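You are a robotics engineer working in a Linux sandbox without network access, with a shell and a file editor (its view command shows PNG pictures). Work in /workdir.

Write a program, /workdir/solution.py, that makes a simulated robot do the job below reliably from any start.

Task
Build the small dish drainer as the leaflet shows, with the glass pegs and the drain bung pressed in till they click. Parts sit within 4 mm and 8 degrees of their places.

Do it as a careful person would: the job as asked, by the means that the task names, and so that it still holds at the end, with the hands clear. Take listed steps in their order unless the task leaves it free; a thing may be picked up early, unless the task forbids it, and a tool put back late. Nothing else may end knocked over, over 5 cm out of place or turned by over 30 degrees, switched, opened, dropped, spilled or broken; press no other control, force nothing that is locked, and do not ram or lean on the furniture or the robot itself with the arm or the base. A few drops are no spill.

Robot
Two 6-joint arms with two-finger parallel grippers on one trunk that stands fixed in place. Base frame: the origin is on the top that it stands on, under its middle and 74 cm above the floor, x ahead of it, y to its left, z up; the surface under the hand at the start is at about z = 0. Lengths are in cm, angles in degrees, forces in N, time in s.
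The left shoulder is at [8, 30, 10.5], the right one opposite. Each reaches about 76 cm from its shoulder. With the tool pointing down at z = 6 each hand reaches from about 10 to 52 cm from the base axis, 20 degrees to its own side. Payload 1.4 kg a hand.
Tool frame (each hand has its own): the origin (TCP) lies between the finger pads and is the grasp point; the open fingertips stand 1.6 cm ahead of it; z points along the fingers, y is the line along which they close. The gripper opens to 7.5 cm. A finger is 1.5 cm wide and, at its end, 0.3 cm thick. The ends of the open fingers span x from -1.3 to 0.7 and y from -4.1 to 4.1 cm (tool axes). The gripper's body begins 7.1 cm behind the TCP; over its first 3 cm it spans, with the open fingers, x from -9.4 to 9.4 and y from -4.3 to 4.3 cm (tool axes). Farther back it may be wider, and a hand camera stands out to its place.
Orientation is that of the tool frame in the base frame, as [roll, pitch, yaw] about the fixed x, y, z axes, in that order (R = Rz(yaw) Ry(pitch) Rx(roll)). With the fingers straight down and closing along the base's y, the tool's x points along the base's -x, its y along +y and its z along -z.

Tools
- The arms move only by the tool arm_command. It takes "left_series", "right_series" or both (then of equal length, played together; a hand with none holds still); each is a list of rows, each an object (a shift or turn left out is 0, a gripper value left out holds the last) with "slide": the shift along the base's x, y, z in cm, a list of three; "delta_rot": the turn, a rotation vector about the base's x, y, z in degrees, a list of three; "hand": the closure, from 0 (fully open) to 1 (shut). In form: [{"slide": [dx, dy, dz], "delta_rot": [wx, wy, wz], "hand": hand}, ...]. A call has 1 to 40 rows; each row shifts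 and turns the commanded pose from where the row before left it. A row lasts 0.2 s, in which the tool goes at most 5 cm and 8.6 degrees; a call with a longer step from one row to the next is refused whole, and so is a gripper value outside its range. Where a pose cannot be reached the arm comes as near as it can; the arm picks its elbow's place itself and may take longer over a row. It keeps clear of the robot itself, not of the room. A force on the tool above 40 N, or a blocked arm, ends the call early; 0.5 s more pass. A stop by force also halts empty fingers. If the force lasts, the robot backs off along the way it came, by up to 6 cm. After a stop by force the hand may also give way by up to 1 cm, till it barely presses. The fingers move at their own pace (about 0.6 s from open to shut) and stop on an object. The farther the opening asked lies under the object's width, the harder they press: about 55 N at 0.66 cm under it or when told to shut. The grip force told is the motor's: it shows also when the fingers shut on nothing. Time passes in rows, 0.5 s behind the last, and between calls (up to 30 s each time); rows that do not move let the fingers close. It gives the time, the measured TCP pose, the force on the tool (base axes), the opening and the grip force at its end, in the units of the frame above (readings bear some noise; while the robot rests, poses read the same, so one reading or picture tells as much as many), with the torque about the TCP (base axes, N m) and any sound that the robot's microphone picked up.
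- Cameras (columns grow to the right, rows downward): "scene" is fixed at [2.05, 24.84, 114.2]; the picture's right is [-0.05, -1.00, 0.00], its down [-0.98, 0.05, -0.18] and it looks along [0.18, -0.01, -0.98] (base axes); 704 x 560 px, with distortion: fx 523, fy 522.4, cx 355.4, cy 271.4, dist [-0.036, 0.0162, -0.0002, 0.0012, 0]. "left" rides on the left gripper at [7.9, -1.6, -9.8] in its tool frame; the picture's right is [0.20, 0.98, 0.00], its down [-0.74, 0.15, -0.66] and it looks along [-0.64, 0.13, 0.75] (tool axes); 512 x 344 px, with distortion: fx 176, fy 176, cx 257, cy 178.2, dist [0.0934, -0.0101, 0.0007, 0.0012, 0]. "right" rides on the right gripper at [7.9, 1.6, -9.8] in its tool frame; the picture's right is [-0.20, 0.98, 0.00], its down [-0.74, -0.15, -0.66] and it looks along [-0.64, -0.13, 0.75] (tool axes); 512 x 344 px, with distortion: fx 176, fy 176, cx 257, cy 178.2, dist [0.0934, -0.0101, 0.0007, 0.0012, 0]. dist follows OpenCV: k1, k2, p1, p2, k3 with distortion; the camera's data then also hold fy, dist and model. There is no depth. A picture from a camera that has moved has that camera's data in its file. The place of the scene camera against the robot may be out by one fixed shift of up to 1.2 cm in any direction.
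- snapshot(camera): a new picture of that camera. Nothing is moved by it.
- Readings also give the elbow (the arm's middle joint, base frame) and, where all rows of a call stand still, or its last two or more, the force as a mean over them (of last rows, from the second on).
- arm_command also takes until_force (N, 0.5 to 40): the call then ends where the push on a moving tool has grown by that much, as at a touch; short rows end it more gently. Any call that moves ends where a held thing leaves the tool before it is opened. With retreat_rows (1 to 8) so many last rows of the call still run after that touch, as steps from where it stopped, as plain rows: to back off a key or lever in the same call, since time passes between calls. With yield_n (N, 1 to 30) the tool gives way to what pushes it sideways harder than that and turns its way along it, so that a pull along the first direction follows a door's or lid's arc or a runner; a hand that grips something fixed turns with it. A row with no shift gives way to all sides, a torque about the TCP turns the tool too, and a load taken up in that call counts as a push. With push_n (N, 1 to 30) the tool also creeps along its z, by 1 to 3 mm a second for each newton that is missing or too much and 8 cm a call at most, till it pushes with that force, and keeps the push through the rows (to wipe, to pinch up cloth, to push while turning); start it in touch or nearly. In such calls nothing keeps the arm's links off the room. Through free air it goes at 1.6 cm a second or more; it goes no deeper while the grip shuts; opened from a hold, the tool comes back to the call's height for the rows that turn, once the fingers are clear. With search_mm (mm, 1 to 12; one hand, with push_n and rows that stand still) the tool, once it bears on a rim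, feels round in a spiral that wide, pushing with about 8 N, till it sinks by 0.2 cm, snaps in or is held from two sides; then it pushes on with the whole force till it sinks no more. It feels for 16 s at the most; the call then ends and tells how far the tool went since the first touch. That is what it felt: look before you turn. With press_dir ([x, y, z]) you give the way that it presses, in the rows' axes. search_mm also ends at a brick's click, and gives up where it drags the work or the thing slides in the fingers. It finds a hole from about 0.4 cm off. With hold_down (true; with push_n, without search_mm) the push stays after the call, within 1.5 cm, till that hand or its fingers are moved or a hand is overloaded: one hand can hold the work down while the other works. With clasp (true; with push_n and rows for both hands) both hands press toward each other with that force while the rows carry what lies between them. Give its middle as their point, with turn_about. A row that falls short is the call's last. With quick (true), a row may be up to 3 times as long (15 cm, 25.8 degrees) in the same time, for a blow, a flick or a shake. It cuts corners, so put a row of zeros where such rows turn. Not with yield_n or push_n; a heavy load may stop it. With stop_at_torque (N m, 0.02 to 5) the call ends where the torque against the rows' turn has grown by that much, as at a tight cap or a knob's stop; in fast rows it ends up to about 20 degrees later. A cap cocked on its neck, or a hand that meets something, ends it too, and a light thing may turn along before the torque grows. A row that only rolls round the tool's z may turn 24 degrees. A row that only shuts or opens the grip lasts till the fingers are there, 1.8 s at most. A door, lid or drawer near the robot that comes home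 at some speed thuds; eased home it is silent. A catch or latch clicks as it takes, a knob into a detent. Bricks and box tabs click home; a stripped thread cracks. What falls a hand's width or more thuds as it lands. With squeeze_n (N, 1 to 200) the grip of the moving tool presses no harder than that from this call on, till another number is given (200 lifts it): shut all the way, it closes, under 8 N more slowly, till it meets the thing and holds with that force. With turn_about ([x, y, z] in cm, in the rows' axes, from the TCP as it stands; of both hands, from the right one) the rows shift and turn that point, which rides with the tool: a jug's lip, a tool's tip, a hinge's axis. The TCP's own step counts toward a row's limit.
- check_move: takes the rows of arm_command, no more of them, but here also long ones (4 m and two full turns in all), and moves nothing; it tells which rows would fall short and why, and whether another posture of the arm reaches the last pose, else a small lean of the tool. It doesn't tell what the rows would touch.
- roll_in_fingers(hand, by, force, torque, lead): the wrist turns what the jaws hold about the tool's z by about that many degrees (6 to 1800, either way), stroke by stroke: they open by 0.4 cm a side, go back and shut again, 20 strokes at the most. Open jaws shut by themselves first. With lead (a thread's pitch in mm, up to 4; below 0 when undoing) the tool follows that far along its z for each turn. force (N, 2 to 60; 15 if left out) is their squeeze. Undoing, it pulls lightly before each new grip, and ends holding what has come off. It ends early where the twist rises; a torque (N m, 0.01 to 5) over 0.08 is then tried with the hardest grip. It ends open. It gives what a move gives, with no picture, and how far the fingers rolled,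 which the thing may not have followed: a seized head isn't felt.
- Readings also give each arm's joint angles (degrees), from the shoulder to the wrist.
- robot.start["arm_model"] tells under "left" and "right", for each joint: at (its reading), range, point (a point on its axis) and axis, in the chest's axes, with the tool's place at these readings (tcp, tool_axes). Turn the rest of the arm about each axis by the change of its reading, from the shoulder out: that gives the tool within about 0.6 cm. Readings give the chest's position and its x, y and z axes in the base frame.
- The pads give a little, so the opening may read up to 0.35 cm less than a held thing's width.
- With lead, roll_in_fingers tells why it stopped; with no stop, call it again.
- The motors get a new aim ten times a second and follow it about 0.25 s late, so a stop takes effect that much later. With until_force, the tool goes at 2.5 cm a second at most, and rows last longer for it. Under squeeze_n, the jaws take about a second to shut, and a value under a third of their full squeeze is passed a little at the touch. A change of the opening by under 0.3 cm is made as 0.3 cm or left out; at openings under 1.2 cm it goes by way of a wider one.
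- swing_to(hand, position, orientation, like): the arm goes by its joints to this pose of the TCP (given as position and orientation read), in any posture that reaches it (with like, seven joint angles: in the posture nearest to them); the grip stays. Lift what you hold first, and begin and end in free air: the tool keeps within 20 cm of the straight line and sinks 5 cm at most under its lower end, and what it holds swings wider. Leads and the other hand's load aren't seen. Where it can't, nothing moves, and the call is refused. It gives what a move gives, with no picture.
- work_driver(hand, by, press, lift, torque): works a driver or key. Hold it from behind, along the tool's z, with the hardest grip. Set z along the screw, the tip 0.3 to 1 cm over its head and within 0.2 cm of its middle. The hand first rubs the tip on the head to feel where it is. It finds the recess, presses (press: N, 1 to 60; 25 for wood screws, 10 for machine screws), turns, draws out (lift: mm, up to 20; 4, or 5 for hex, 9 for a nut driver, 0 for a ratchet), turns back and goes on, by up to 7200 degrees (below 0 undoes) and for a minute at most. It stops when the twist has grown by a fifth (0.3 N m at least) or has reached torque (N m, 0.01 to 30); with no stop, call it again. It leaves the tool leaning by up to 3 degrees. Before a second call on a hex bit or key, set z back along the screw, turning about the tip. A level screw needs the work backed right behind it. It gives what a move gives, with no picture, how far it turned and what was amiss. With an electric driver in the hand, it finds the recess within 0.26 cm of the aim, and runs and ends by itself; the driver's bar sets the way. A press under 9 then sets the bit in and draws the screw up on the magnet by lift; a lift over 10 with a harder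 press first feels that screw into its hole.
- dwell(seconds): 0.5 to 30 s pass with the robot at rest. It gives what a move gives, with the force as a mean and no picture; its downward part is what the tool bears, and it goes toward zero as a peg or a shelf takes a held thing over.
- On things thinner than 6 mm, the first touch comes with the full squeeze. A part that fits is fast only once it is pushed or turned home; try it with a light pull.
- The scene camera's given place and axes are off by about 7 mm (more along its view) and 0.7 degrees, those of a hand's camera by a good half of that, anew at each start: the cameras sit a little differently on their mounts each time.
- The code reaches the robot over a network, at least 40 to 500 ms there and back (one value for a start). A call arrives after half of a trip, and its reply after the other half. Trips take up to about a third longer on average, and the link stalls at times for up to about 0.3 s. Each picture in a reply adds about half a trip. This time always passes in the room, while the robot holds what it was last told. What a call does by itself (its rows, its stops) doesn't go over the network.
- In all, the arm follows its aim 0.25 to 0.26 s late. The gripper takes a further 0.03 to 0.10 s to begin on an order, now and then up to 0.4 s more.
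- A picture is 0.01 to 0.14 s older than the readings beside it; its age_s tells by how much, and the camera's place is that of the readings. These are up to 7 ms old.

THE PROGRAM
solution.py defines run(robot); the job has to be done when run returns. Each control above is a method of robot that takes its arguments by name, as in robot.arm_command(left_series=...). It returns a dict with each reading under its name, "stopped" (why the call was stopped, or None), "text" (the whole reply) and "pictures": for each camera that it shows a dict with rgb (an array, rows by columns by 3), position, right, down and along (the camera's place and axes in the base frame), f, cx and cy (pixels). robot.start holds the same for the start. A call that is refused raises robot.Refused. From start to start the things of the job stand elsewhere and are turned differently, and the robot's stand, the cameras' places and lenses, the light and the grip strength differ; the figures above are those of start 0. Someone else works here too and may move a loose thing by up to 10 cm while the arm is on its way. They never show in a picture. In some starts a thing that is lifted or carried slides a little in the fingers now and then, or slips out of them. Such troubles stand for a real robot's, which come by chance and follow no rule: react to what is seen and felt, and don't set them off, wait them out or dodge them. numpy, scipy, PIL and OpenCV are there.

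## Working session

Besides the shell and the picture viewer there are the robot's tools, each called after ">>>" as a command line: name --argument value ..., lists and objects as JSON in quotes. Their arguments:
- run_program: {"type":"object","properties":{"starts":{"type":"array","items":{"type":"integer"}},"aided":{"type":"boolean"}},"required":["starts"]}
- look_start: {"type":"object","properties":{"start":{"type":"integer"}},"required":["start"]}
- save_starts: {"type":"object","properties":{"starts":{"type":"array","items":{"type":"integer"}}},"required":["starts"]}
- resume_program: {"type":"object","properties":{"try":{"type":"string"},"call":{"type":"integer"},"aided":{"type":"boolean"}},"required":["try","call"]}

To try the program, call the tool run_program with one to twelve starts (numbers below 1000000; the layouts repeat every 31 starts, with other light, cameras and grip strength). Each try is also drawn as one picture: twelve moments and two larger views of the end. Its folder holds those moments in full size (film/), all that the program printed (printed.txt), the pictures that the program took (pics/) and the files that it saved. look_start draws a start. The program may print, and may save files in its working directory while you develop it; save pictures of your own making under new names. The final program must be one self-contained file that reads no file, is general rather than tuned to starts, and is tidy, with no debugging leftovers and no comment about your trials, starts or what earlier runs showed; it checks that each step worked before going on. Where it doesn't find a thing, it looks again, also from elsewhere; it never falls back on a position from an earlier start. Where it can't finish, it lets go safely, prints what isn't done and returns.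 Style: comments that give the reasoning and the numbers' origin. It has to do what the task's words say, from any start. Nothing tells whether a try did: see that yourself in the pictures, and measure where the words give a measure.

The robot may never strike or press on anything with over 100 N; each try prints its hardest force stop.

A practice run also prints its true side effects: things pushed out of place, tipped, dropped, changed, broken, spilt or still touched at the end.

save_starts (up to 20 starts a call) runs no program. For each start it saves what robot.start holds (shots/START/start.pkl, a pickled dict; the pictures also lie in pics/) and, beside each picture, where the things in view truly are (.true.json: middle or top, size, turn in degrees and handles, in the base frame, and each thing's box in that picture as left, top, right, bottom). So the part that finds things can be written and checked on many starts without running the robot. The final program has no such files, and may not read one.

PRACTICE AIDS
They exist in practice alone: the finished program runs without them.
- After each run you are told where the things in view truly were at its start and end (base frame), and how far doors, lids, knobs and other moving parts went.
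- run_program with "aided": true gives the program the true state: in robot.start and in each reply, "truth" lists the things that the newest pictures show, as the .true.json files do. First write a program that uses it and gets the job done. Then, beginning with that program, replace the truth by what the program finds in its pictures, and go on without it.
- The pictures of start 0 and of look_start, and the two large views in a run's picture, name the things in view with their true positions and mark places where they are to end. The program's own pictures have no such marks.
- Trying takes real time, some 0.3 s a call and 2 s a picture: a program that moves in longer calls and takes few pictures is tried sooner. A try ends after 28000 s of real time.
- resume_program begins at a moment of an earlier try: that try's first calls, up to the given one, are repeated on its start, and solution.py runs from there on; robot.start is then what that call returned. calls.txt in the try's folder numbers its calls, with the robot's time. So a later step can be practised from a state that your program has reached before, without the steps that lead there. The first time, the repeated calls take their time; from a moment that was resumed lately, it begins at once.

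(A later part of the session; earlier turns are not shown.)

```bash
cd /workdir && cat src/4_scene.py src/5_arm.py
```

```text
# ---------------------------------------------------------------------------------------------
# The things on the table, and how they are found
# ---------------------------------------------------------------------------------------------

# By how many cm and degrees a calibrated camera still strays: over the tray, and at full reach.
WOBBLE, STRAY = (0.07, 0.2), (0.15, 0.35)

# Shares of an outline that meet edges: true poses reach 0.75 to 1 and false ones stay under 0.5,
# except for long things that are shifted along themselves.
GOOD, SURE = 0.6, 0.88

# Against the green table, which cancels each camera's colour cast: log(red / green),
# log(blue / green), the tolerance of these, and the range of log brightness.
COLOURS = {'table': (0.0, 0.02, 0.05, -1.0, 1.0), 'tray': (0.04, 0.21, 0.05, -1.2, 0.2),
           'rail': (0.34, -0.36, 0.11, -1.5, 2.0), 'wood': (0.26, -0.15, 0.09, -1.5, 2.0),
           'white': (0.1, 0.1, 0.035, -0.8, 2.0), 'teal': (-0.56, 0.05, 0.2, -1.5, 2.0),
           'black': (0.08, 0.12, 0.12, -9.0, -0.75), 'spot': (0.08, 0.14, 0.05, -9.0, -0.75),
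           'wire': (0.1, 0.07, 0.12, -0.6, 9.0)}


def tones(rgb):
    red, green, blue = np.moveaxis(np.log(np.maximum(rgb, 0) + np.float32(3)), -1, 0)
    return np.stack([red - green, blue - green, green], -1)


def table_colour(views):
    """The middle of all mildly green pixels; wood is redder and the teal parts far greener."""
    seen = np.vstack([tones(view.rgb.reshape(-1, 3)[::5]) for view in views])
    red, blue = seen[:, 0], seen[:, 1]
    green = (red > -0.3) & (red < 0.08) & (red + blue < -0.16)
    return np.median(seen[green] if green.sum() > 200 else seen, axis=0)


def colour_map(view, colour):
    """How well each pixel shows this colour, from 0 to 1."""
    tone = tones(view.rgb) - view.arm.table
    red, blue, tolerance, darkest, brightest = COLOURS[colour]
    match = np.clip(2 - norm(tone[..., :2] - (red, blue), axis=-1) / tolerance, 0, 1)
    if colour == 'wire':    # chrome has little colour of its own, but differs from its background
        around = cv2.medianBlur(view.rgb.astype(np.uint8), 17)
        apart = norm(view.rgb - around, axis=-1) / (6 + 0.12 * around.mean(-1))
        match = (0.6 + 0.4 * match) * np.clip(apart - 0.3, 0, 1)
    if colour == 'spot':    # black that is also darker than its background, which may be the tray
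        around = tones(cv2.medianBlur(view.rgb.astype(np.uint8), 61)) - view.arm.table
        match *= np.clip((around - tone)[..., 2] / 0.4, 0, 1)
    return np.float32(match * (tone[..., 2] > darkest) * (tone[..., 2] < brightest))


def batches(array, size=100000):
    """Pieces of about that many numbers, so that work on them needs little memory."""
    return np.array_split(array, 1 + array.size // size)


def likeness(view, points, colour, known=()):
    """How well the picture shows this colour at these world points: 0 to 1, or nan if they are
    unseen or in line with one of the `known` things."""
    match, eye = colour_map(view, colour), inv(view.camera)
    for thing in known:
        local = carry(eye @ thing.pose, thing.kind.grains)
        for at, depth in zip(view.pixels(local), local[:, 2]):
            if depth > 2:
                cv2.circle(match, at.round().astype(int), int(2 + 0.35 * view.lens[0] / depth), np.nan, -1)
    found = []
    for some in batches(points):
        local = carry(eye, some)
        at, seen = view.shows(local)
        # Flat sight lines cross too many other things.
        seen &= view.camera[2, 3] - some[..., 2] > 0.35 * norm(local, axis=-1)
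        found.append(np.where(seen, cv2.remap(match, at.astype(np.float32), None, cv2.INTER_LINEAR), np.nan))
    return np.vstack(found)


def candidates(views, patches, repeat, centre, reach, others=(), berth=0, count=5):
    """Poses on the free table near `centre` at which these colour patches fit best."""
    gap = 0.5
    margin = int(max(norm(points[:, :2], axis=1).max() for points, _, _ in patches) / gap) + 1
    half = int(reach / gap) + margin
    grid = np.stack(np.meshgrid(*(c + gap * np.arange(-half, half + 1) for c in centre[:2]), [0]), -1)[:, :, 0]
    layers = {}
    for points, colour, weight in patches:
        for point in points:
            layers.setdefault((colour, round(point[2], 1)), []).append([*point, weight / len(points)])
    yaws = np.arange(0, repeat, min(10, 120 / margin))
    scores = np.zeros((len(yaws), *grid.shape[:2]), np.float32)
    for (colour, z), points in layers.items():
        points = np.array(points)
        seen = np.array([likeness(view, grid + z * Z, colour) for view in views])
        sights, seen = (~np.isnan(seen)).sum(0), np.nan_to_num(seen)
        # Bare table is often hidden behind things, so one sight of it is enough.
        layer = seen.max(0) if colour == 'table' else seen.sum(0) / np.maximum(sights, 1)
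        layer = np.where(sights > 0, layer, 0.25).astype(np.float32)
        for score, yaw in zip(scores, yaws):
            column, row, _ = (margin + carry(flat(0, 0, yaw), points[:, :3]) / gap).round().astype(int).T
            kernel = np.zeros((2 * margin + 1,) * 2, np.float32)
            np.add.at(kernel, (row, column), points[:, 3])
            score += cv2.filter2D(layer, -1, kernel)
    free = abs(grid - centre)[..., :2].max(-1) <= reach
    for other in others:
        free &= distance(other, grid) > berth
    best = free * scores.max(0) / sum(max(weight, 0) for _, _, weight in patches)
    for _ in range(count):
        row, column = np.unravel_index(best.argmax(), best.shape)
        if best[row, column] < 0.35:
            return
        yield flat(*grid[row, column, :2], yaws[scores[:, row, column].argmax()])
        best[norm(grid - grid[row, column], axis=-1) < 2 + 0.15 * margin * gap] = 0


def turns(degrees):
    return Rotation.from_rotvec(degrees.reshape(-1, 3), degrees=True).as_matrix().reshape(*degrees.shape, 3)


class Cloud:
    """The space round `centre` in 4 mm cells: how well all views give each cell a part's colour.
    The part lies where it fills such cells and leaves those round it empty."""
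    GAP = 0.4

    def __init__(self, views, kind, centre, reach, others):
        self.kind, self.random = kind, np.random.default_rng(0)
        self.size = (np.array([2 * reach, 2 * reach, TALLEST + 1]) / self.GAP).astype(int)
        self.corner = np.r_[centre[:2] - reach, -1.5 * self.GAP]
        cells = np.indices(self.size).transpose(1, 2, 3, 0).reshape(-1, self.size[2], 3)
        self.grid = self.corner + self.GAP * (cells + 0.5)
        alike = [other for other in others if PAINT.get(other.kind) == PAINT[kind]]
        seen = np.array([likeness(view, self.grid, PAINT[kind], alike) for view in views])
        filled = np.nansum(seen, axis=0) / ((~np.isnan(seen)).sum(0) + 1.5)
        for other in others:
            near = norm((self.grid[:, 0] - other.pose[:3, 3])[:, :2], axis=1) < norm(other.kind.feet[0]) + 1
            filled[near] *= distance(other, self.grid[near] + 0.2 * Z) > 0
        filled[:, 0] = -1
        self.filled = filled.reshape(self.size)
        around = self.random.uniform(kind.feet[0] - 1.3, kind.feet[-1] + 2 * kind.middle + 1.3, (9000, 3))
        away = distance(Thing(kind, None, np.eye(4)), around)
        inside = self.random.permutation(np.resize(kind.grains, (max(50, len(kind.grains)), 3)))
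        self.points = np.vstack([inside[:50], around[(away > 0.7) & (away < 1.3)][:50]]) - kind.middle

    def score(self, R, t):
        scores, points = [], np.c_[self.points, np.ones(100)].T.astype(np.float32)
        for some in batches(np.concatenate([R, (t - self.corner)[..., None]], -1) / self.GAP, 20000):
            index = np.clip((np.float32(some) @ points).astype(np.int32), 0, self.size[:, None] - 1)
            found = self.filled[tuple(np.moveaxis(index, -2, 0))]
            scores.append(found[..., :50].mean(-1) - 0.8 * np.maximum(found[..., 50:], 0).mean(-1))
        return np.concatenate(scores)

    def best(self, R, t, count):
        """The best poses that differ from each other."""
        scores, kept = self.score(R, t), []
        order = np.argsort(-scores)[:5000]
        while len(order) and len(kept) < count:
            kept.append(order[0])
            order = order[norm(t[order] - t[order[0]], axis=1)
                          + 2 * norm(R[order, :, 2] - R[order[0], :, 2], axis=1) > 2]
        return R[kept], t[kept]

    def postures(self, count=6, starts=60000):
        """Random starts near the quarter turns are improved step by step."""
        random, kind = self.random, self.kind
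        R = (turns(random.normal(0, (10, 10, 0), (starts, 3))) @ turns(random.uniform(0, 360, (starts, 1)) * Z)
             @ turns(90 * np.array([0 * X, X, X, Y, 2 * X])[random.integers(0, 5, starts)]))
        odds = np.maximum(self.filled.ravel(), 0.01).astype(float) ** 4
        t = (self.grid.reshape(-1, 3)[random.choice(len(odds), starts, p=odds / odds.sum())]
             - (R @ self.points[random.integers(0, 50, starts), :, None])[..., 0])
        R, t = self.best(R, t, 200)
        levers = np.sqrt((self.points ** 2).mean(0).sum() - (self.points ** 2).mean(0))
        for step in np.geomspace(0.7, 0.12, 14):
            shifts, swings = random.normal(0, step, (2, len(t), 80, 3)) * np.linspace(0, 1, 80)[:, None]
            R, t = R[:, None] @ turns(swings / levers / RAD), t[:, None] + shifts
            pick = np.arange(len(t)), self.score(R, t).argmax(1)
            R, t = R[pick], t[pick]
        return [pose(shift, turn_of(turn)) @ pose(-kind.middle) for turn, shift in zip(*self.best(R, t, count))]


def agreement(fits):
    """The share of edges met over several views. A few can match by chance, so ten that missed
    are counted in."""
    return sum(fit.share * fit.count for fit in fits) / (10 + sum(fit.count for fit in fits))


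class Thing:
    """A part or a stand. It rests on the table (no parent), in another thing, or in a hand."""

    def __init__(self, kind, parent=None, local=None):
        self.kind, self.parent, self.local = kind, parent, local
        self.missing, self.fallen = local is None, False

    @property
    def pose(self):
        return self.local if self.parent is None else self.parent.pose @ self.local

    @property
    def root(self):
        return self.parent.root if isinstance(self.parent, Thing) else self

    def within(self, other):
        return self is other or isinstance(self.parent, Thing) and self.parent.within(other)


class Scene:
    GROUND = np.mgrid[-20:80, -80:100, 0:1][..., 0].transpose(1, 2, 0)     # a point per cm

    def __init__(self):
        self.things, self.bare = [], np.zeros(self.GROUND.shape[:2], bool)

    def add(self, *details):
        self.things.append(Thing(*details))
        return self.things[-1]

    def placed(self):
        return [thing for thing in self.things if thing.root.local is not None]

    def cells(self, points):
        cells = np.clip((points - self.GROUND[0, 0])[:, :2].round(), 0, np.subtract(self.bare.shape, 1))
        return tuple(cells.astype(int).T)

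    def note_table(self, view):
        self.bare |= likeness(view, self.GROUND, 'table') > 0.5

    def strange_ground(self):
        """Cells on or beside which something unknown may stand: no bare table was seen there."""
        for thing in self.placed():     # what a known thing covers stays known once it is taken
            if not thing.fallen:
                self.bare |= distance(thing, self.GROUND + 0.5 * Z) < 2
        strange = cv2.morphologyEx(np.uint8(~self.bare), cv2.MORPH_OPEN, np.ones((3, 3)))
        return cv2.dilate(strange, np.ones((3, 3)))

    def outline(self, view, thing, members=None):
        """The edges of a thing and of what it holds, in its own frame, less those behind others."""
        eye, known, rows = view.camera[:3, 3], [(other, other.pose) for other in self.placed()], []
        for member, T in known:
            if member in members if members else member.within(thing):
                edges = member.kind.outline.rows
                if member.fallen and member.kind in SOLIDS:
                    edges = SOLIDS[member.kind].outline(carry(inv(T), eye))
                points = carry(T, edges[:, POINT])
                clear = np.ones(len(points), bool)
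                for other, U in known:
                    if other is not member and not other.missing:
                        start = carry(inv(U), eye)
                        ray = carry(inv(U), points) - start + 1e-9
                        for middle, half in other.kind.boxes:
                            sides = np.array([(middle + s * (half + 0.1) - start) / ray for s in (-1, 1)])
                            enters, leaves = sides.min(0).max(1), sides.max(0).min(1)
                            clear &= (enters > leaves) | (enters > 0.985) | (leaves < 0)
                rows.append(carry_rows(inv(thing.pose) @ T, edges[clear]))
        return np.vstack(rows)

    def fit(self, view, thing, shift, turn, members=None):
        """Fit a thing that stands level, within about `shift` and `turn` of its known pose."""
        guess = inv(view.camera) @ thing.pose
        own = spread((shift, shift, 0.01), (0.01, 0.01, turn * (thing.kind.repeat > 1) + 0.01))
        doubt = own + spread(*STRAY, inv(guess))
        fit = Fit(view, self.outline(view, thing, members), guess, doubt)
        x, y, _, _, _, yaw = own @ inv(doubt) @ fit.step
        fit.level, fit.seen = thing.pose @ flat(x, y, yaw), view.camera @ fit.pose
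        return fit

    def confirm(self, views, thing, shift, turn):
        """Refine a loose thing's pose in the nearest views; the share of its edges that they show."""
        near = sorted(views, key=lambda view: -view.trace(
            thing.kind.outline.rows, inv(view.camera) @ thing.pose)[2].sum()
            / norm(view.camera[:3, 3] - thing.pose[:3, 3]))[:3]
        thing.local = max((self.fit(view, thing, shift, turn) for view in near),
                          key=lambda fit: fit.count * (fit.share - 0.5)).level
        return agreement([self.fit(view, thing, 0.2, 1) for view in near])

    def pin(self, views, thing, own):
        """The same for a thing that may lie any way up. Its covariance `own` shrinks view by view,
        as in a Kalman filter."""
        for _ in range(2):
            fits = []
            for view in views:
                guess = inv(view.camera) @ thing.pose
                doubt = own + spread(*STRAY, inv(guess))
                fits.append(Fit(view, self.outline(view, thing), guess, doubt))
                if fits[-1].share > 0.4:
                    gain = own @ inv(doubt)
                    thing.local = thing.local @ pose(*(gain @ fits[-1].step).reshape(2, 3))
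                    own = own - gain @ (doubt - inv(inv(doubt) + fits[-1].weight)) @ gain.T
        return fits

    def drop(self, part, most=3):
        """How far a part would sink before it rests on something; -1 if it reaches into it."""
        falls = np.arange(-1, most, 0.1)
        points = carry(part.pose, part.kind.grains) - falls[:, None, None] * Z
        room = np.min([points[..., 2]] + [distance(other, points) for other in self.placed()
                                          if other is not part], axis=0).min(1)
        free = room > 0.2
        rests = falls[:-1][free[:-1] & ~free[1:]]
        return rests[abs(rests).argmin()] if len(rests) else most if free.all() else -1

    def trace(self, views, part, centre, hunches):
        """Where a fallen part may lie near `centre`: merits, shares of edges met, and poses, the
        best first. The `hunches` are tried along with what its colour suggests."""
        kind, about, found = part.kind, pose(part.kind.middle), []
        part.parent, part.fallen = None, True
        strange = self.strange_ground()     # the leaflet's pictures can pass for parts

        def leading(count):
            return sorted(found, key=lambda entry: -entry[0])[:count]

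        def consider(T, trusted=False):
            part.local = squared(kind, T)
            if kind in SOLIDS and not trusted and -1 < (sink := self.drop(part)) < 1.5:
                part.local = shifted(part.local, -sink * Z)
            fits = self.pin(views, part, spread(0.3, 15 if kind is bung_kind else 4, about))
            # Seen edge-on, a hoop looks like any straight line.
            open_ = [kind is not hoop_kind or min(1, 3 * abs(unit(fit.pose[:3, 3]) @ fit.pose[:3, 1]))
                     for fit in fits]
            merit = np.dot(open_, [fit.count * (fit.share - 0.45) for fit in fits])
            doubt = 0 if trusted else 0.1 + np.clip(abs(self.drop(part)) - 0.6, 0, 2) / 4
            astray = strange[self.cells(carry(part.pose, kind.grains))].mean()
            found.append((merit * (1 - doubt) * (1 - 0.9 * astray), agreement(fits), squared(kind, part.local)))

        others = [other for other in self.placed() if other is not part and not other.missing]
        for reach in (9, 25):
            cloud = Cloud(views, kind, centre, reach, others)
            cloud.filled[strange[self.cells(cloud.grid[:, 0])].reshape(cloud.size[:2]) > 0, 1:] *= 0.5
            for T in cloud.postures():
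                consider(T)
        for _, _, T in leading(2) * (kind in SOLIDS):
            for flip in SOLIDS[kind].flips:
                consider(T @ about @ pose(turn=flip) @ inv(about))
        for _, _, T in leading(6):
            consider(T)
        for T in hunches:
            consider(T, trusted=True)
        return leading(20)

    def find(self, views, thing, centre, reach, least=GOOD):
        """Search for a loose thing by colour, and accept the place where its edges agree best."""
        before, found = thing.local, None
        others = [other for other in self.placed() if other.root is not thing and other.parent is None]
        patches = list(thing.kind.patches)
        for part in self.things:
            if part.parent is thing and thing.kind is not tray_kind:
                patches += [(carry(part.local, points), *rest) for points, *rest in part.kind.patches]
        berth = min(thing.kind.boxes[0][1][:2]) - 0.5
        for thing.local in candidates(views, patches, thing.kind.repeat, centre, reach, others, berth):
            if thing.kind is tray_kind and abs(yaw_of(inv(before) @ thing.local)) > 90:
                thing.local = thing.local @ flat(0, 0, 180)
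            share = self.confirm(views, thing, 0.5, 4)
            if share > least:
                least, found = share, thing.local
            if share > SURE:
                break
        thing.local = before if found is None else found
        thing.missing &= found is None
        return found is not None


def squared(kind, T):
    """The same pose, told so that a rail's z points upward and a round part's y is level."""
    if kind is rail_kind and T[2, 2] < 0:
        return T @ pose(kind.top * Z, 180 * X)
    return T @ flat(0, 0, np.arctan2(T[2, 1], T[2, 0]) / RAD) if kind.repeat == 1 else T


def distance(thing, points):
    """From world points to a thing's bulk."""
    local = carry(inv(thing.pose), points)
    return np.min([norm(np.maximum(abs(local - middle) - half, 0), axis=-1)
                   for middle, half in thing.kind.boxes], axis=0)


# ---------------------------------------------------------------------------------------------
# The arm
# ---------------------------------------------------------------------------------------------

TALLEST = 12.5              # of the things that share the table
OVER_ALL = TALLEST + 1.5
FINGERTIP = np.array([0, 0, 1.65])


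class Trouble(Exception):
    """A step did not work; the text says what was seen or felt."""


class Lost(Trouble):
    """Trying again would not help."""


class Missing(Trouble):
    """A thing has to be looked for before the work can go on."""

    def __init__(self, thing, why='is not at its place'):
        super().__init__(f'the {thing.kind.name} {why}')
        thing.missing = True


class Fallen(Missing):
    """A part may now lie anywhere near, and any way up."""

    def __init__(self, part, why):
        super().__init__(part, why)
        part.parent, part.local, part.fallen = None, part.pose, True


class Arm:
    """One arm with its camera. `told` are the robot's own figures, `chain` the corrected ones."""

    def __init__(self, robot, side):
        start = robot.start
        self.robot, self.side = robot, side
        self.told, self.chain = (Chain(start['arm_model'][side], start['chest position'])
                                 for _ in range(2))
        self.chain.low[2] = 29      # the elbow is stretched at 14 degrees, where moves fall short
        self.note(start)
        self.told_mount = inv(self.told.forward(self.q)) @ camera_of(start['pictures'][side])
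        self.mount = self.told_mount
        self.clicked = False
        self.load = None            # the part between the pads, and the opening it was taken at
        self.width = 0
        self.table = None           # the table's colour as this camera sees it

    def note(self, reply):
        def reading(name):
            return np.array(reply[f'{self.side}_{name}'], float)
        turn = Rotation.from_euler('xyz', reading('orientation'), degrees=True)
        read = pose(reading('position'), turn.as_rotvec(degrees=True))
        self.q = self.told.solve(read, reading('joint angles')[Chain.JOINTS], margin=-5)[0]
        self.opening, self.force = float(reading('opening')), reading('contact_force')
        return reply

    @property
    def pose(self):
        return self.chain.forward(self.q)

    @property
    def shoulder(self):
        return self.chain.points[0]

    def call(self, control, **arguments):
        try:
            reply = getattr(self.robot, control)(**arguments)
        except self.robot.Refused as refusal:
            raise Trouble(f'the robot refused a move ({refusal})') from None
        self.clicked |= 'snap' in str(reply.get('heard'))
        return reply

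    def look(self):
        view = View(self.call('snapshot', camera=self.side)['pictures'][self.side], self)
        self.q = view.q
        return view

    def send(self, rows, **options):
        reply = self.note(self.call('arm_command', **{self.side + '_series': rows}, **options))
        # A stiff wrist needs its command further ahead, and so has less range than most.
        if 'joint 4 at its end' in reply['text']:
            self.chain.high[3] = max(self.chain.high[3] - 2, self.told.high[3] - 6)
        if self.load and self.opening < self.width / 2:
            part, self.load = self.load, None
            raise Fallen(part, 'slipped out of the fingers')
        return reply

    def rows(self, path, step=np.inf, swing=np.inf):
        """Rows through these joint vectors, of `step` cm and `swing` degrees at most. They count
        from the reading, so the soft joints' present lag is made up for."""
        poses, rows = [self.told.forward(q) for q in [self.q, *path]], []
        for a, b in zip(poses, poses[1:]):
            shift, turn = b[:3, 3] - a[:3, 3], turn_of(b[:3, :3] @ a[:3, :3].T)
            count = 1 + int(max(norm(shift) / step, norm(turn) / swing))
            rows += [{'slide': list(shift / count), 'delta_rot': list(turn / count)}] * count
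        return rows

    def follow(self, path, step=2.5, rest=2, **options):
        """Pass through these joint vectors; `rest` still rows let the wrist settle."""
        rows = self.rows(path, step, min(8, 3 * step)) + [{}] * rest
        for first in range(0, len(rows), 40):
            reply = self.send(rows[first:first + 40], **options)
            if reply['stopped'] or 'out of reach' in reply['text']:
                break
        return reply

    def move(self, goal, pivot=(0, 0, 0), **options):
        """A straight move, solved every 2 cm."""
        count = 1 + int(norm((goal - self.pose)[:3, 3]) / 2)
        back, path = motion(inv(goal) @ self.pose), [self.q]
        for left in np.linspace(1, 0, count + 1)[1:]:
            path.append(self.chain.solve(goal @ pose(*left * back.reshape(2, 3)), path[-1], pivot, Chain.LAST)[0])
        return self.follow(path[1:], **options)

    def miss(self, goal, points):
        """How far these tool points are, sideways, from where `goal` has them."""
        return norm((carry(self.pose, points) - carry(goal, points))[:, :2], axis=1).max()

    def land(self, goal, points, play, tries=6):
        """Come to `goal` till these tool points are within `play`. Friction leaves each joint behind
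        on the side it came from, and one that reverses costs 2 to 4 mm. So every joint comes in by
        at least a degree, and the way it will go on when the tool sinks. That scatters by 0.6 mm."""
        pivot, chain = np.mean(points, axis=0), self.chain
        q = chain.solve(goal, self.q, pivot, Chain.LAST)[0]
        back = chain.solve(shifted(goal, 1.2 * Z), q, pivot, Chain.LAST)[0] - q
        back = np.where(back < 0, -1, 1) * np.maximum(abs(back), (1, 1, 1, 1.5, 1.5, 1.5))
        back = np.clip(q + back, chain.low + Chain.LAST / 2, chain.high - Chain.LAST / 2) - q
        end = q
        for _ in range(tries):
            self.follow([end + share * back for share in (1, 1, 0.75, 0.5, 0.25, 0)], step=1)
            miss = self.miss(goal, points)
            say(' L%.2f' % miss, end='')  #D
            if miss < play and abs(carry(self.pose, pivot) - carry(goal, pivot))[2] < 0.25:
                return
            end = q if miss > 0.2 else (q + self.q) / 2     # half of a small miss is only scatter

    def push(self, force, **options):
        return self.send([{}] * 8, push_n=force, press_dir=[0, 0, -1], **options)

    def grip(self, opening, **options):
        return self.send([{'hand': float(np.clip(1 - opening / 7.5, 0, 1))}], **options)

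    def climb(self, q, height, pivot):
        """Joints along the way straight up till `pivot` (tool frame) is that high. The wrist
        cannot keep the fingers upright far up, so the tool then leans outward about the pivot."""
        T = self.chain.forward(q)
        rise, path = height - carry(T, pivot)[2], [q]
        count = int(np.ceil(rise / 2))
        for k in range(count):
            path.append(self.chain.solve(shifted(T, rise * (k + 1) / count * Z), path[-1], pivot)[0])
        return path

    def route(self, q, height, pivot):
        """Up to `height`, across by the joints (which keeps them in range), and down to `q`."""
        up, down = self.climb(self.q, height, pivot), self.climb(q, height, pivot)
        a, b = self.chain.forward(up[-1]), self.chain.forward(down[-1])
        count = 1 + int(max(norm(a[:3, 3] - b[:3, 3]) / 2.3, abs(up[-1] - down[-1]).max() / 6))
        across = [self.climb(between, height, pivot)[-1]
                  for between in np.linspace(up[-1], down[-1], count + 1)[1:-1]]
        return up[1:] + across + down[::-1]

    def obstacles(self, goal):
        """The robot's word on going to `goal` and 6 mm round it; it keeps clear of itself."""
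        q = self.chain.solve(goal)[0]
        path = self.route(q, OVER_ALL, FINGERTIP)
        path = path[::-1 - len(path) // 20][::-1]
        path += [self.chain.solve(shifted(goal, 0.6 * (way - Z / 2)), q)[0] for way in spokes(4)]
        return self.call('check_move', **{self.side + '_series': self.rows(path)})['text']
```

```bash
cd /workdir && cat rp.py ex10.py build.sh src/dev.py t.sh sayv.sh resc.sh; ls; ls runs | tail -30
```

```text
# replay of planner / hunt snapshots
from dv import *
import dv,time
dv.say=lambda *a,**k:print(*a,**k)
Arm.obstacles=lambda s,g:''
KINDS={k.name:k for k in globals().values() if isinstance(k,Kind)}
NAME={'rail':'drainer rail','hoop':'plate hoop','peg':'glass peg','divider':'cup divider','bung':'drain bung','cup':'cutlery cup'}
def scene_of(s):
    scene=Scene();scene.bare=s['bare'].copy()
    for n,T,fallen in s['things']: scene.add(KINDS[n],None,T).fallen=fallen
    return scene,scene.things[s['part']]
def old_snap(run,n,name,seat):
    r,arms,view,L=load(run,True);scene=Scene();tab=L[n]['table']
    for i in range(n):
        if i<11 or L[i]['tag'].startswith('search'):
            v=view(i);v.arm.table=tab;scene.note_table(v)
    for k,T,miss,par in L[11]['things']: scene.bare|=distance(Thing(KINDS[k],None,T),scene.GROUND+.5*Z)<2
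    th=L[n]['things'];i=[k for k,t in enumerate(th) if t[0]==name and t[2]][0]
    tray=[t[1] for t in th if t[0]=='base'][0]
    return dict(things=[(t[0],t[1],False) for t in th],part=i,bare=scene.bare,seat=tray@seat,order=[(0,'left'),(3.5,'right')],failed=[],arms={}),arms
def planner(s,arms):
    scene,part=scene_of(s)
    for side,(o,st,q) in s['arms'].items(): arms[side].chain.offsets,arms[side].chain.stand,arms[side].q=o,st,q
    return Planner(scene,[(c,arms[a]) for c,a in s['order']],part,s['seat'],[Grip(0,T,0,0) for T in s['failed']])
def show(P,goal=None,tools=(),k=7):
    im=np.where(P.strange[...,None]>0,(90,90,160),(200,200,200)).astype(np.uint8)
    im=cv2.resize(im[::-1,::-1],None,fx=k,fy=k,interpolation=cv2.INTER_NEAREST)
    def dots(pts,col,r=1):
        for x,y,_ in pts: cv2.circle(im,(int((99.5-y)*k),int((79.5-x)*k)),r,col,-1)
    for t in P.others: dots(carry(t.pose,t.kind.grains[::3]),(60,60,60),0)
    for T in tools: dots(carry(T,hand_bulk(3)),(200,120,0),0)
    dots(carry(P.part.pose,P.part.kind.grains),(0,0,255))
    if goal is not None: dots(carry(goal,P.part.kind.grains),(0,160,0))
    return im[15*k:85*k,15*k:135*k]
def why(P,n=25):
    part=P.part
    for g in pinches(part.kind,part.pose)[:400]:
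        T=part.pose@g.pose;pts=carry(T,hand_bulk(g.opening));c=P.crowding(part.pose,g)
        if pts[:,2].min()>-.1 and n:
            n-=1;near=min(P.others,key=lambda t:distance(t,pts).min());i=distance(near,pts).argmin()
            print('%.1f'%g.cost,T[:3,3].round(1),T[:3,2],'low %.2f'%pts[:,2].min(),near.kind.name,'%.2f'%distance(near,pts).min(),'at z %.1f'%hand_bulk(g.opening)[i,2],'own %.2f'%distance(part,pts).min(),'str',P.on_strange_ground(pts),'%.1f'%c,*['%.1f'%P.strain(a,part.pose,g,2) for _,a in P.arms])
def hunt(run,k):
    d=read(run);r,arms,view,L=load(run,True);s=d['hunts'][k];scene,part=scene_of(s)
    views=[view(i) for i in s['views']]
    return scene,part,views,s
def true(run,i,name):
    t=read(run)['log'][i]['truth'];th=t['things'] if isinstance(t,dict) else t
    return [(h['centre'],h['yaw'],h['tilt']) for h in th if name in h['name']]
def plans(run,name):
    d=read(run);r,arms,view,L=load(run,True)
    return [planner(s,arms) for s in d['plans'] if s['things'][s['part']][0]==name and not upright(s['things'][s['part']][1])]

SHORT = True
DROP = dict(rail=.5, hoop=.6, cup=.6, divider=.8, peg=.5, bung=.8)
class Ex(Job):
    def insert(self, part, seat):
        rng, arm, how = self.rng, self.arm, HANDLING[part.kind]
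        if part in self.tested or rng.random() > DROP[part.kind.name]:
            self.tested.append(part)
            return super().insert(part, seat)
        self.tested.append(part)
        stage = rng.choice(3, p=(.35, .45, .2))
        self.lift(rng.uniform(.3, 2.5))
        goal = shifted(self.tray.pose @ seat, (how.entry + rng.uniform(.5, 2.5)) * Z) @ inv(part.local)
        if stage:
            path = arm.route(arm.chain.solve(goal, pivot=self.pivot)[0], OVER_ALL, self.pivot)
            arm.follow(path if stage == 2 else path[:int(len(path) * rng.uniform(.1, .8)) + 1])
        say(' DROP', part.kind.name, stage, part.pose[:3, 3], 'c%d' % CALLS[0])
        arm.load = None
        arm.grip(self.grip.width + 1); arm.send([{}] * 3)
        raise Fallen(part, 'was dropped')
    def build(self):
        self.rng = rng = np.random.default_rng(int(self.arm.robot.start['pictures']['left']['rgb'].sum()))
        self.tested = []
        if SHORT: self.hoops = self.hoops[-3:]; self.pegs = self.pegs[:2]
        super().build()
Job = Ex
#!/bin/bash
# build.sh [extra dev files...]: concatenates the sources into solution.py
cd /workdir; cat src/[1-9]_*.py "$@" > solution.py; python3 -m py_compile solution.py && wc -l solution.py

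# ---- development hooks (not part of the final program)
import pickle, os
np.set_printoptions(precision=2, suppress=True, linewidth=200)
_say = open('say.txt', 'w')
def say(*a, **k): print(*a, **k, file=_say, flush=True)
LOG = []
TAG = ['']
TRUTH = [None]
_log = open('log.pkl', 'wb')
def _flush(upto):
    for i in range(upto):
        if LOG[i]:
            pickle.dump(('view', LOG[i]), _log); LOG[i] = None
    _log.flush()
_view_init = View.__init__
def _logged_view(self, picture, arm):
    _view_init(self, picture, arm)
    self.n = len(LOG)
    _flush(len(LOG) - 16)
    LOG.append(dict(pic=picture, side=arm.side, q=self.q, opening=arm.opening, tag=TAG[0], offsets=arm.chain.offsets.copy(),
                    stand=arm.chain.stand.copy(), mount=arm.mount.copy(), fits=[], truth=TRUTH[0], call=CALLS[0],
                    things=[(t.kind.name, t.pose.copy() if t.root.local is not None else None, t.missing, t.parent.kind.name if isinstance(t.parent, Thing) else t.parent and 'arm') for t in JOB[0].scene.things], table=arm.table))
View.__init__ = _logged_view
_fit_init = Fit.__init__
def _logged_fit(self, view, outline, guess, doubt):
    _fit_init(self, view, outline, guess, doubt)
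    if hasattr(view, 'n') and LOG[view.n] and (self.share > .55 or not TAG[0].startswith('search')): LOG[view.n]['fits'].append(dict(rows=outline.astype(np.float32), guess=guess, doubt=doubt, pose=self.pose, share=self.share, count=self.count))
Fit.__init__ = _logged_fit
_send = Arm.send
def _logged_send(self, rows, **o):
    r = _send(self, rows, **o)
    extra = [l for l in r['text'].split('\n') if not l.startswith(('left_', 'right_', 'chest', 't:', 'left joints', 'right joints'))]
    T = self.pose
    extra += [f'{k}={v}' for k, v in r.items() if not k.startswith(('left', 'right', 'chest')) and not k.startswith('the left tool went') and k not in ('t', 'text', 'stopped', 'pictures', 'truth')]
    extra = [e for e in extra if not e.startswith('stops so far')]
    if VERBOSE[0] or extra or r['stopped']:
        say(' >%d t%.0f %s p' % (CALLS[0], r['t'], self.side[0]), T[:3, 3], 'z', T[:3, 2], 'F', self.force, 'op', self.opening, o or '', (r['stopped'] or '').split(';')[0], [e for e in extra if not e.startswith('stopped')] or '')
    return r
Arm.send = _logged_send
JOB = [None]
_job_init = Job.__init__
def _logged_job(self, robot):
    JOB[0] = self; _job_init(self, robot)
Job.__init__ = _logged_job
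VERBOSE = [False]
CALLS = [0]
class Counted:
    def __init__(s, r): pickle.dump(('start', dict(r.start)), _log); s.r = r; s.start = r.start; s.Refused = r.Refused; s.truth = {}
    def __getattr__(s, k):
        f = getattr(s.r, k)
        def g(**a):
            CALLS[0] += 1
            r = f(**a)
            if k == 'snapshot': TRUTH[0] = r.get('truth')
            return r
        return g
def save_log(robot):
    _flush(len(LOG))
def _snap(scene, part):
    return dict(things=[(t.kind.name, t.pose.copy() if t.root.local is not None else None, t.fallen) for t in scene.things], part=scene.things.index(part), bare=scene.bare.copy(), n=len(LOG),
                arms={a.side: (a.chain.offsets.copy(), a.chain.stand.copy(), a.q.copy()) for a in JOB[0].arms})
_planner_init = Planner.__init__
def _logged_planner(self, scene, arms, part, seat, failed):
    _planner_init(self, scene, arms, part, seat, failed)
    pickle.dump(('plans', dict(_snap(scene, part), seat=seat, order=[(c, a.side) for c, a in arms], failed=[g.pose for g in failed])), _log)
Planner.__init__ = _logged_planner
_trace = Scene.trace
def _logged_trace(self, views, part, centre, hunches):
    pickle.dump(('hunts', dict(_snap(self, part), views=[v.n for v in views], centre=centre, hunches=list(hunches))), _log)
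    return _trace(self, views, part, centre, hunches)
Scene.trace = _logged_trace
#!/bin/bash
# runs stdin as a dev script with dv loaded
cd /workdir; rm -f v/m.png; (echo "from dv import *"; cat) > t_.py; python3 t_.py
#!/bin/bash
# compact view of a run's say.txt
sed 's/\[ */[/g; s/ *\]/]/g; s/  */ /g; s/\([[ -]\)0\./\1./g; s/-\.\([] ]\)/0\1/g; s/; the commanded pose now lies.*//' /workdir/runs/$1/say.txt
#!/bin/bash
# the rescue's lines of a run
for r in $(ls runs | grep "^$1"); do echo "# $r"; ./sayv.sh $r | sed -E 's/ L[0-9.]+//g; s/ x \[[^]]*\] \[[^]]*\]//' | awk '/^== /{on=($3>0); h=$0; if(on)print h} /DROP/{print h, $0} on && /TRACE|LIES|HOME|plan|stoop|pinched|inhand|SET|PECK|placed|NOTE f|BARRED|TROUBLE/' | sed -E 's/ ?>[0-9]+ t[0-9]+.*asked//' | cut -c1-${W:-170}; done
T1.pkl
T2.pkl
T3.pkl
__pycache__
a.txt
arm1.py
b.txt
base0.py
base1.py
base2.py
build.sh
cal009.pkl
cal1.py
ctl1.py
devlib.py
dig.py
downs.py
drops.py
dv.py
ex1.py
ex10.py
ex2.py
ex3.py
ex4.py
ex5.py
ex6.py
ex7.py
ex8.py
ex9.py
fing.pkl
fing0.py
fing1.py
geo0.py
gridv.py
held.pkl
kin.py
mont.py
part.sh
pics
pk.py
resc.sh
rp.py
runs
sayv.sh
shots
show.py
solution.py
src
src_014
src_016
src_020
src_022
src_024
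src_026
src_027
start0
sub.py
t.sh
t_.py
tdet.py
tfall.py
tplan.py
trel.pkl
trel.py
ttray.py
v
vis0.py
zoom.py
024_start69
024_start70
024_start71
024_start74
025_start63
025_start69
026_start102
026_start104
026_start107
026_start108
026_start110
026_start111
026_start112
026_start116
026_start117
026_start118
026_start97
026_start98
027_start124
027_start125
027_start132
027_start136
027_start140
027_start144
027_start146
027_start150
027_start151
027_start152
027_start153
027_start154
```

```bash
cd /workdir && cat src/2_shapes.py | sed -n 1,330p
```

```text
# ---------------------------------------------------------------------------------------------
# Shapes. Sizes were measured from hand-camera pictures of the kit. Every frame has its origin
# in the middle of the thing's underside and z up.
# ---------------------------------------------------------------------------------------------

# Colour weights whose sum over (inside - outside) is positive across an edge of that kind.
ANY = np.zeros(3)
LIGHT = np.ones(3) / 3
DARK = -LIGHT
WOOD = np.array([0.8, 0.0, -0.8])
TEAL = np.array([-1.5, 1.0, 0.5])
GREY = np.array([0.9, -3.0, 2.1])

POINT, TANGENT, FACE, BACK, KIND, RADIUS = (slice(k, k + 3) for k in range(0, 18, 3))


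def spokes(count):
    angle = (np.arange(count) + 0.5) * 2 * np.pi / count
    return np.stack([np.cos(angle), np.sin(angle), 0 * angle], 1)


class Outline:
    """Short pieces of edge. Each has the thing's inside on its left, seen from outside.

    A piece shows only while its `face` looks toward the camera and its `back` away from it. With
    a `radius` it stands for the flank of a round bar that runs through its point.
    """

    def __init__(self):
        self.rows = np.zeros((0, 16))

    def add(self, points, tangent, kind, face=(0, 0, 0), back=(0, 0, 0), radius=0):
        rows = np.zeros((len(points), 16))
        for column, value in zip((POINT, TANGENT, FACE, BACK, KIND, RADIUS),
                                 (points, tangent, face, back, kind, radius)):
            rows[:, column] = value
        self.rows = np.vstack([self.rows, rows])
        return self

    def line(self, a, b, kind, gap=0.5, **more):
        a, b = np.array(a, float), np.array(b, float)
        count = int(norm(b - a) / gap + 0.5) or 1
        along = (np.arange(count)[:, None] + 0.5) / count
        return self.add(a + along * (b - a), unit(b - a), kind, **more)

    def bar(self, a, b, radius, kind, gap=0.5):
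        return self.line(a, b, kind, gap, radius=radius).line(b, a, kind, gap, radius=radius)

    def dome(self, centre, radius, kind, way, count=12):
        """The round end of an upright bar; `way` is 1 at its top and -1 at its foot."""
        out = spokes(count)
        return self.add(np.tile(centre, (count, 1)), np.cross(Z, out), kind, face=-way * out, radius=radius)

    def circle(self, centre, radius, kind, count=12, wall=0):
        out = spokes(count)
        return self.add(centre + radius * out, np.cross(Z, out), kind, face=wall * out)

    def rectangle(self, centre, half, kind, wall=0, corner=0.1, gap=0.5, radius=0):
        """Level sides; `wall` 1 keeps those near the camera, -1 the far ones."""
        corners = np.array([[-1, -1, 0], [1, -1, 0], [1, 1, 0], [-1, 1, 0]]) * (*half, 0) + centre
        for a, b in zip(corners, np.roll(corners, -1, 0)):
            t = unit(b - a)
            self.line(a + corner * t, b - corner * t, kind, gap,
                      face=wall * np.cross(t, Z), radius=radius)
        return self

    def block(self, size, gap=0.7):
        """A wooden block: its foot and its lit top's edge in front, its top's edge behind."""
        *half, height = size
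        self.rectangle(0 * Z, half, WOOD, 1, gap=gap)
        self.rectangle(height * Z, half, LIGHT, 1, gap=gap)
        return self.rectangle(height * Z, half, WOOD, -1, gap=gap)


def carry_rows(T, rows):
    rows = rows.copy()
    for column in (POINT, TANGENT, FACE, BACK):
        rows[:, column] = rows[:, column] @ T[:3, :3].T
    rows[:, POINT] += T[:3, 3]
    return rows


# Half length, half width and height.
TRAY = (20, 12, 2.3)
RAIL = (13.7, 1.1, 1.8)
HOOP = (4.8, 0.3, 9.4)
CUP = (2.8, 5.5, 8.5)
DIVIDER = (2.45, 0.2, 10.5)
PEG = (0.8, 0.8, 10.6)
BUNG = (1.4, 1.4, 2.5)
HOOP_STAND = (11.7, 5.8, 3.0)
DIVIDER_STAND = (3.03, 2.52, 2.04)
PEG_STAND = (4.5, 4.5, 1.5)

FLOOR = 0.8                                     # the tray's floor
PINS = [(x, y, 2.1) for x in (-17.1, 8.1) for y in (0, 9)]
SOCKETS = [(x, -7.5, 2.08) for x in (-15.5, -8, -0.5, 7)]
RING = (15, -7.5, 1.48)
FRAME = (15, 4.5, 1.88)
HOLES = 3.4 * np.arange(-3, 4)                  # along a rail, and along the hoops' stand
LEG, BAR, WIRE = 4.5, 9.1, 0.26                 # a hoop: half its span, its bar's height, its radius


def tray_outline():
    edges = Outline()
    edges.rectangle(1.68 * Z, (19.75, 11.75), GREY, -1, corner=1.5, gap=0.8, radius=0.25)
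    edges.rectangle(0.8 * Z, (20, 11.95), GREY, 1, corner=1.5, gap=0.8)
    for pin in PINS:
        edges.circle(pin, 0.38, LIGHT, 10)
    for socket in SOCKETS:
        edges.circle(socket - 0.06 * Z, 0.52, DARK, 12).circle(socket, 1.0, LIGHT, 18)
    edges.circle(RING, 1.48, LIGHT, 22).circle(RING - 0.06 * Z, 1.05, DARK, 16)
    edges.rectangle(FRAME, (3.18, 5.86), LIGHT, 1, gap=0.6)
    return edges.rectangle(FRAME, (2.91, 5.59), DARK, -1, gap=0.6)


def rail_outline():
    edges = Outline().block(np.add(RAIL, (0.03, 0.03, 0)), 0.5)
    for x in HOLES:
        edges.circle((x, 0, RAIL[2] - 0.07), 0.3, DARK)
    for x in (-12.6, 12.6):
        edges.circle((x, 0, RAIL[2] - 0.07), 0.41, DARK)
    return edges


def hoop_outline():
    """Two legs, shoulders of 2 cm radius and a level bar."""
    edges, angle = Outline(), np.linspace(0, np.pi / 2, 6)
    half = np.c_[np.r_[LEG, LEG - 2 + 2 * np.cos(angle)], np.zeros(7), np.r_[0, BAR - 2 + 2 * np.sin(angle)]]
    path = np.vstack([half, half[::-1] * (-1, 1, 1)])
    for a, b in zip(path, path[1:]):
        edges.bar(a, b, WIRE, ANY)
    for x in (-LEG, LEG):
        edges.dome((x, 0, WIRE), WIRE, ANY, -1, 8)
    return edges


def cup_outline():
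    """The rim inside and out, the foot, and the four rounded corners."""
    edges, top = Outline(), CUP[2] * Z
    edges.rectangle(top, (2.79, 5.48), LIGHT, -1, corner=0.8, gap=0.4)
    edges.rectangle(top, (2.48, 5.18), DARK, corner=0.7, gap=0.4)
    edges.rectangle(0.1 * Z, (2.72, 5.39), LIGHT, 1, corner=0.8, gap=0.3)
    for x, y in itertools.product((-1, 1), repeat=2):
        ends = np.array([(2.19 * x, 4.84 * y, 0.6), (2.19 * x, 4.84 * y, 8)])
        edges.line(*ends[::x * y], LIGHT, face=x * X, back=y * Y, radius=0.63)
        edges.line(*ends[::-x * y], LIGHT, face=y * Y, back=x * X, radius=0.63)
    return edges


def divider_outline():
    """A plate with bevelled upper corners. An edge is on its silhouette where one of the edge's
    two faces shows and the other does not."""
    edges, rim = Outline(), np.array([(2.42, 0, 0), (2.42, 0, 9.5), (1.82, 0, 10.47)])
    rim = np.vstack([rim, rim[::-1] * (-1, 1, 1)])
    for side, (start, end) in itertools.product((-1, 1), zip(rim, np.roll(rim, -1, 0))):
        narrow = np.cross(Y, unit(end - start))
        ends = np.array([start, end]) + side * DIVIDER[1] * Y
        edges.line(*ends[::-side], TEAL, 0.4, face=side * Y, back=narrow)
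        edges.line(*ends[::side], TEAL, 0.4, face=narrow, back=side * Y)
    return edges


def peg_outline():
    """A tapering shaft with a round head, on a thinner stub."""
    edges = Outline().bar(0.2 * Z, 0.6 * Z, 0.55, TEAL, 0.2)
    for z in np.arange(1.6, 9.5):
        edges.bar(z * Z, (z + 1) * Z, 0.815 - 0.0125 * z, TEAL, 0.35)
    edges.circle(0 * Z, 0.47, TEAL, 14, wall=1).circle(1.28 * Z, 0.75, TEAL, 20, wall=1)
    return edges.dome(9.85 * Z, 0.68, TEAL, 1, 20)


def bung_outline():
    """Only the silhouette shows. Seen aslant, the knob takes over from the flange's far side."""
    edges, out = Outline().circle(0.95 * Z, 1.37, DARK, 48, wall=1), spokes(48)
    edges.add(1.25 * Z + 1.37 * out, np.cross(Z, out), DARK, face=out + 0.65 * Z, back=out)
    out = spokes(24)
    return edges.add(2.5 * Z + 0.71 * out, np.cross(Z, out), DARK, face=-out - 0.4 * Z)


def box(size, x=0, y=0, z=0):
    """Middle and half widths of a box that stands at this place."""
    a, b, height = size
    return np.array([(x, y, z + height / 2), (a, b, height / 2)])


def sheet(a, b, z, gap=1.0):
    """Points over a level rectangle with these half widths."""
    xs, ys = (np.linspace(-h, h, 1 + int(2 * h / gap + 0.9)) for h in (a, b))
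    return np.array([(x, y, z) for x in xs for y in ys])


def border(a, b, z, gap=1.0):
    points = sheet(a, b, z, gap)
    return points[(abs(points[:, :2]) > (a - 0.01, b - 0.01)).any(1)]


def lathed(*rings):
    """Points round the z axis, from (radius, height) pairs."""
    return np.vstack([radius * spokes(16) + z * Z for radius, z in rings])


def mirrored(*points):
    return np.vstack([np.multiply(points, (x, y, 1)) for x in (-1, 1) for y in (-1, 1)])


class Solid:
    """A part as convex pieces, which gives its edges whichever way up it lies. `marks` are edges
    within its silhouette, and after one of the `flips` it looks much the same."""

    def __init__(self, kind, pieces, flips, marks=Outline()):
        self.kind, self.pieces, self.flips, self.marks = kind, pieces, flips, marks

    def outline(self, eye):
        sight = unit(self.pieces[0].mean(0) - eye)
        right = unit(np.cross(sight, (1, 0.7, 0.01)))

        def seen(points):
            return (points - eye) @ np.c_[right, np.cross(right, sight)] / ((points - eye) @ sight)[:, None]

        hulls, edges = [ConvexHull(seen(piece)) for piece in self.pieces], Outline()
        for piece, hull in zip(self.pieces, hulls):
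            for a, b in zip(hull.vertices, np.roll(hull.vertices, -1)):
                edges.line(piece[a], piece[b], self.kind, 0.3)
        at = seen(edges.rows[:, POINT])
        bare = np.all([(at @ hull.equations[:, :2].T + hull.equations[:, 2]).max(1) > -1e-4
                       for hull in hulls], axis=0)
        return np.vstack([edges.rows[bare], self.marks.rows])


class Kind:
    """What a thing is like: its edges, its bulk, and patches (points, colour, weight) by which it
    is first found. It looks the same after a turn by `repeat` degrees."""

    def __init__(self, name, outline, boxes, patches=(), repeat=180):
        self.name, self.outline, self.boxes = name, outline, boxes
        self.patches, self.repeat = patches, repeat
        a, b, self.top = np.max([middle + half for middle, half in boxes], axis=0)
        self.feet = np.array(list(itertools.product((-a, a), (-b, b), [0])))
        self.middle = self.top / 2 * Z

    def grains(self):
        """Points 5 mm apart that fill the thing, 2.5 mm within its faces."""
        if self.name == 'hoop':
            return self.outline.rows[:, POINT]
        inner = [(middle, np.maximum(half - 0.25, 0)) for middle, half in self.boxes]
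        return np.vstack([middle + sheet(a, b, z, 0.5) for middle, (a, b, c) in inner
                          for z in np.linspace(-c, c, 1 + int(4 * c + 0.9))])


PEG_SEATS = [flat(x, y, z=0.3) for x in (-2.8, 2.8) for y in (-2.8, 2.8)]

tray_kind = Kind('base', tray_outline(), [box((20, 12, FLOOR))]
                 + [box((20, 0.25, 1.95), y=y) for y in (-11.75, 11.75)]
                 + [box((0.25, 12, 1.95), x=x) for x in (-19.75, 19.75)]
                 + [box((0.14, 5.86, FRAME[2]), FRAME[0] + x, FRAME[1]) for x in (-3.05, 3.05)]
                 + [box((3.18, 0.14, FRAME[2]), FRAME[0], FRAME[1] + y) for y in (-5.73, 5.73)]
                 + [box((0.85, 0.85, z), x, y) for x, y, z in SOCKETS],
                 [(border(19, 11, 1.5), 'tray', 1), (sheet(16, 8, 1.5, 3), 'tray', 0.5),
                  (border(21.5, 13.5, 1.5), 'tray', -1)])
rail_kind = Kind('rail', rail_outline(), [box(RAIL)],
                 [(sheet(13, 0.5, 1.5), 'rail', 0.6), (border(14.5, 2.5, 1.5), 'rail', -0.6),
                  (np.outer((-13.2, 13.2), X) + 1.5 * Z, 'rail', 0.3),
                  (np.outer((-14.7, 14.7), X) + 1.5 * Z, 'rail', -0.3)])
hoop_kind = Kind('hoop', hoop_outline(), [box((0.3, 0.3, 9.1), x) for x in (-LEG, LEG)]
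                 + [box((4.5, 0.3, 0.8), z=8.6)])
cup_kind = Kind('cup', cup_outline(), [box((2.8, 5.5, 0.25))]
                + [box((0.13, 5.5, 8.5), x) for x in (-2.67, 2.67)]
                + [box((2.8, 0.13, 8.5), y=y) for y in (-5.37, 5.37)],
                [(sheet(2.4, 5.1, 8), 'white', 0.5), (sheet(2.4, 5.1, 0.5), 'white', 0.5),
                 (border(4, 6.7, 0), 'table', 0.4), (border(4, 6.7, 8), 'white', -0.5)])
divider_kind = Kind('divider', divider_outline(), [box(DIVIDER)],
                    [(np.vstack([sheet(2, 0, z) for z in (3.5, 6.5, 9.5)]), 'teal', 1)])
peg_kind = Kind('peg', peg_outline(), [box(PEG)], [(np.outer((3, 6, 9), Z), 'teal', 0.3)], repeat=1)
bung_kind = Kind('bung', bung_outline(), [box((1.4, 1.4, 0.3), z=0.95), box((0.9, 0.9, 1)), box((0.7, 0.7, 2.5))],
                 [(sheet(0.7, 0.7, 1.2, 0.5), 'black', 1), (border(2.3, 2.3, 1.2), 'black', -1.5),
                  (border(2.3, 2.3, 0), 'table', 0.3)], repeat=1)
hoop_stand_kind = Kind('hoop stand', Outline().block(HOOP_STAND), [box(HOOP_STAND)],
                       [(border(11.1, 5.3, 3), 'wood', 1), (sheet(9, 3, 3, 2), 'wood', 0.3),
                        (border(13, 7.1, 3), 'wood', -0.8)])
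divider_stand_kind = Kind('divider stand', Outline().block(DIVIDER_STAND, 0.4), [box(DIVIDER_STAND)],
                          [(border(2.5, 1.8, 2), 'wood', 0.6), (border(4.3, 3.6, 2), 'wood', -0.5)])
peg_stand_kind = Kind('peg stand', Outline().block(PEG_STAND, 0.5), [box(PEG_STAND)],
                      [(border(4, 4, 1.5), 'wood', 1), (sheet(2, 2, 1.5), 'wood', 0.6),
                       (border(5.7, 5.7, 1.5), 'wood', -1)], repeat=90)

def rail_holes():
    edges = Outline()
    for x, way in itertools.product([*HOLES, -12.6, 12.6], (-1, 1)):
        out = spokes(12)
        edges.add((x, 0, 0.9 + 0.83 * way) + (0.41 if abs(x) > 12 else 0.3) * out,
                  way * np.cross(Z, out), DARK, face=way * Z)
    return edges


def cup_mouth():
    edges = Outline().rectangle(CUP[2] * Z, (2.48, 5.18), DARK, corner=0.7, gap=0.3)
    edges.rows[:, FACE] = Z
    return edges


CUP_RIM = [(x, y, z) for z in (0, CUP[2]) for x, y in ((2.8, 4.85), (2.63, 5.3), (2.2, 5.48))]
SOLIDS = {
    rail_kind: Solid(WOOD, [mirrored((13.73, 1.13, 0), (13.73, 1.13, 1.8))],
                     [30 * X, 60 * X, 90 * X, -30 * X, -60 * X], rail_holes()),
    cup_kind: Solid(LIGHT, [mirrored(*CUP_RIM)], [180 * X], cup_mouth()),
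    divider_kind: Solid(TEAL, [mirrored((2.42, 0.2, 0), (2.42, 0.2, 9.5), (1.82, 0.2, 10.47))], [180 * X]),
    peg_kind: Solid(TEAL, [lathed((0.8, 1.3), (0.68, 9.85), (0.55, 10.25), (0.25, 10.5)),
                           lathed((0.5, 0), (0.55, 1.3))], [180 * X]),
    bung_kind: Solid(DARK, [lathed((1.37, 0.95), (1.37, 1.25)), lathed((0.87, 0), (1, 0.3), (1, 1)),
                            lathed((0.71, 1), (0.71, 2.5))],
                     [*45 * spokes(6), *90 * spokes(8), *135 * spokes(6), 180 * X])}
PAINT = {rail_kind: 'rail', hoop_kind: 'wire', cup_kind: 'white', divider_kind: 'teal', peg_kind: 'teal',
         bung_kind: 'spot'}

# The robot's own feet, which the hand has to keep away from.
mast_kind = Kind('mast', Outline(), [box((radius * a, radius * b, height)) for a, b, _ in spokes(16)[:4]
                                     for radius, height in ((5.2, 4), (3.4, 25))])
shoulder_kind = Kind('shoulder', Outline(), [box((3.6, 10, 1)), box((4, 4, 15))])
```

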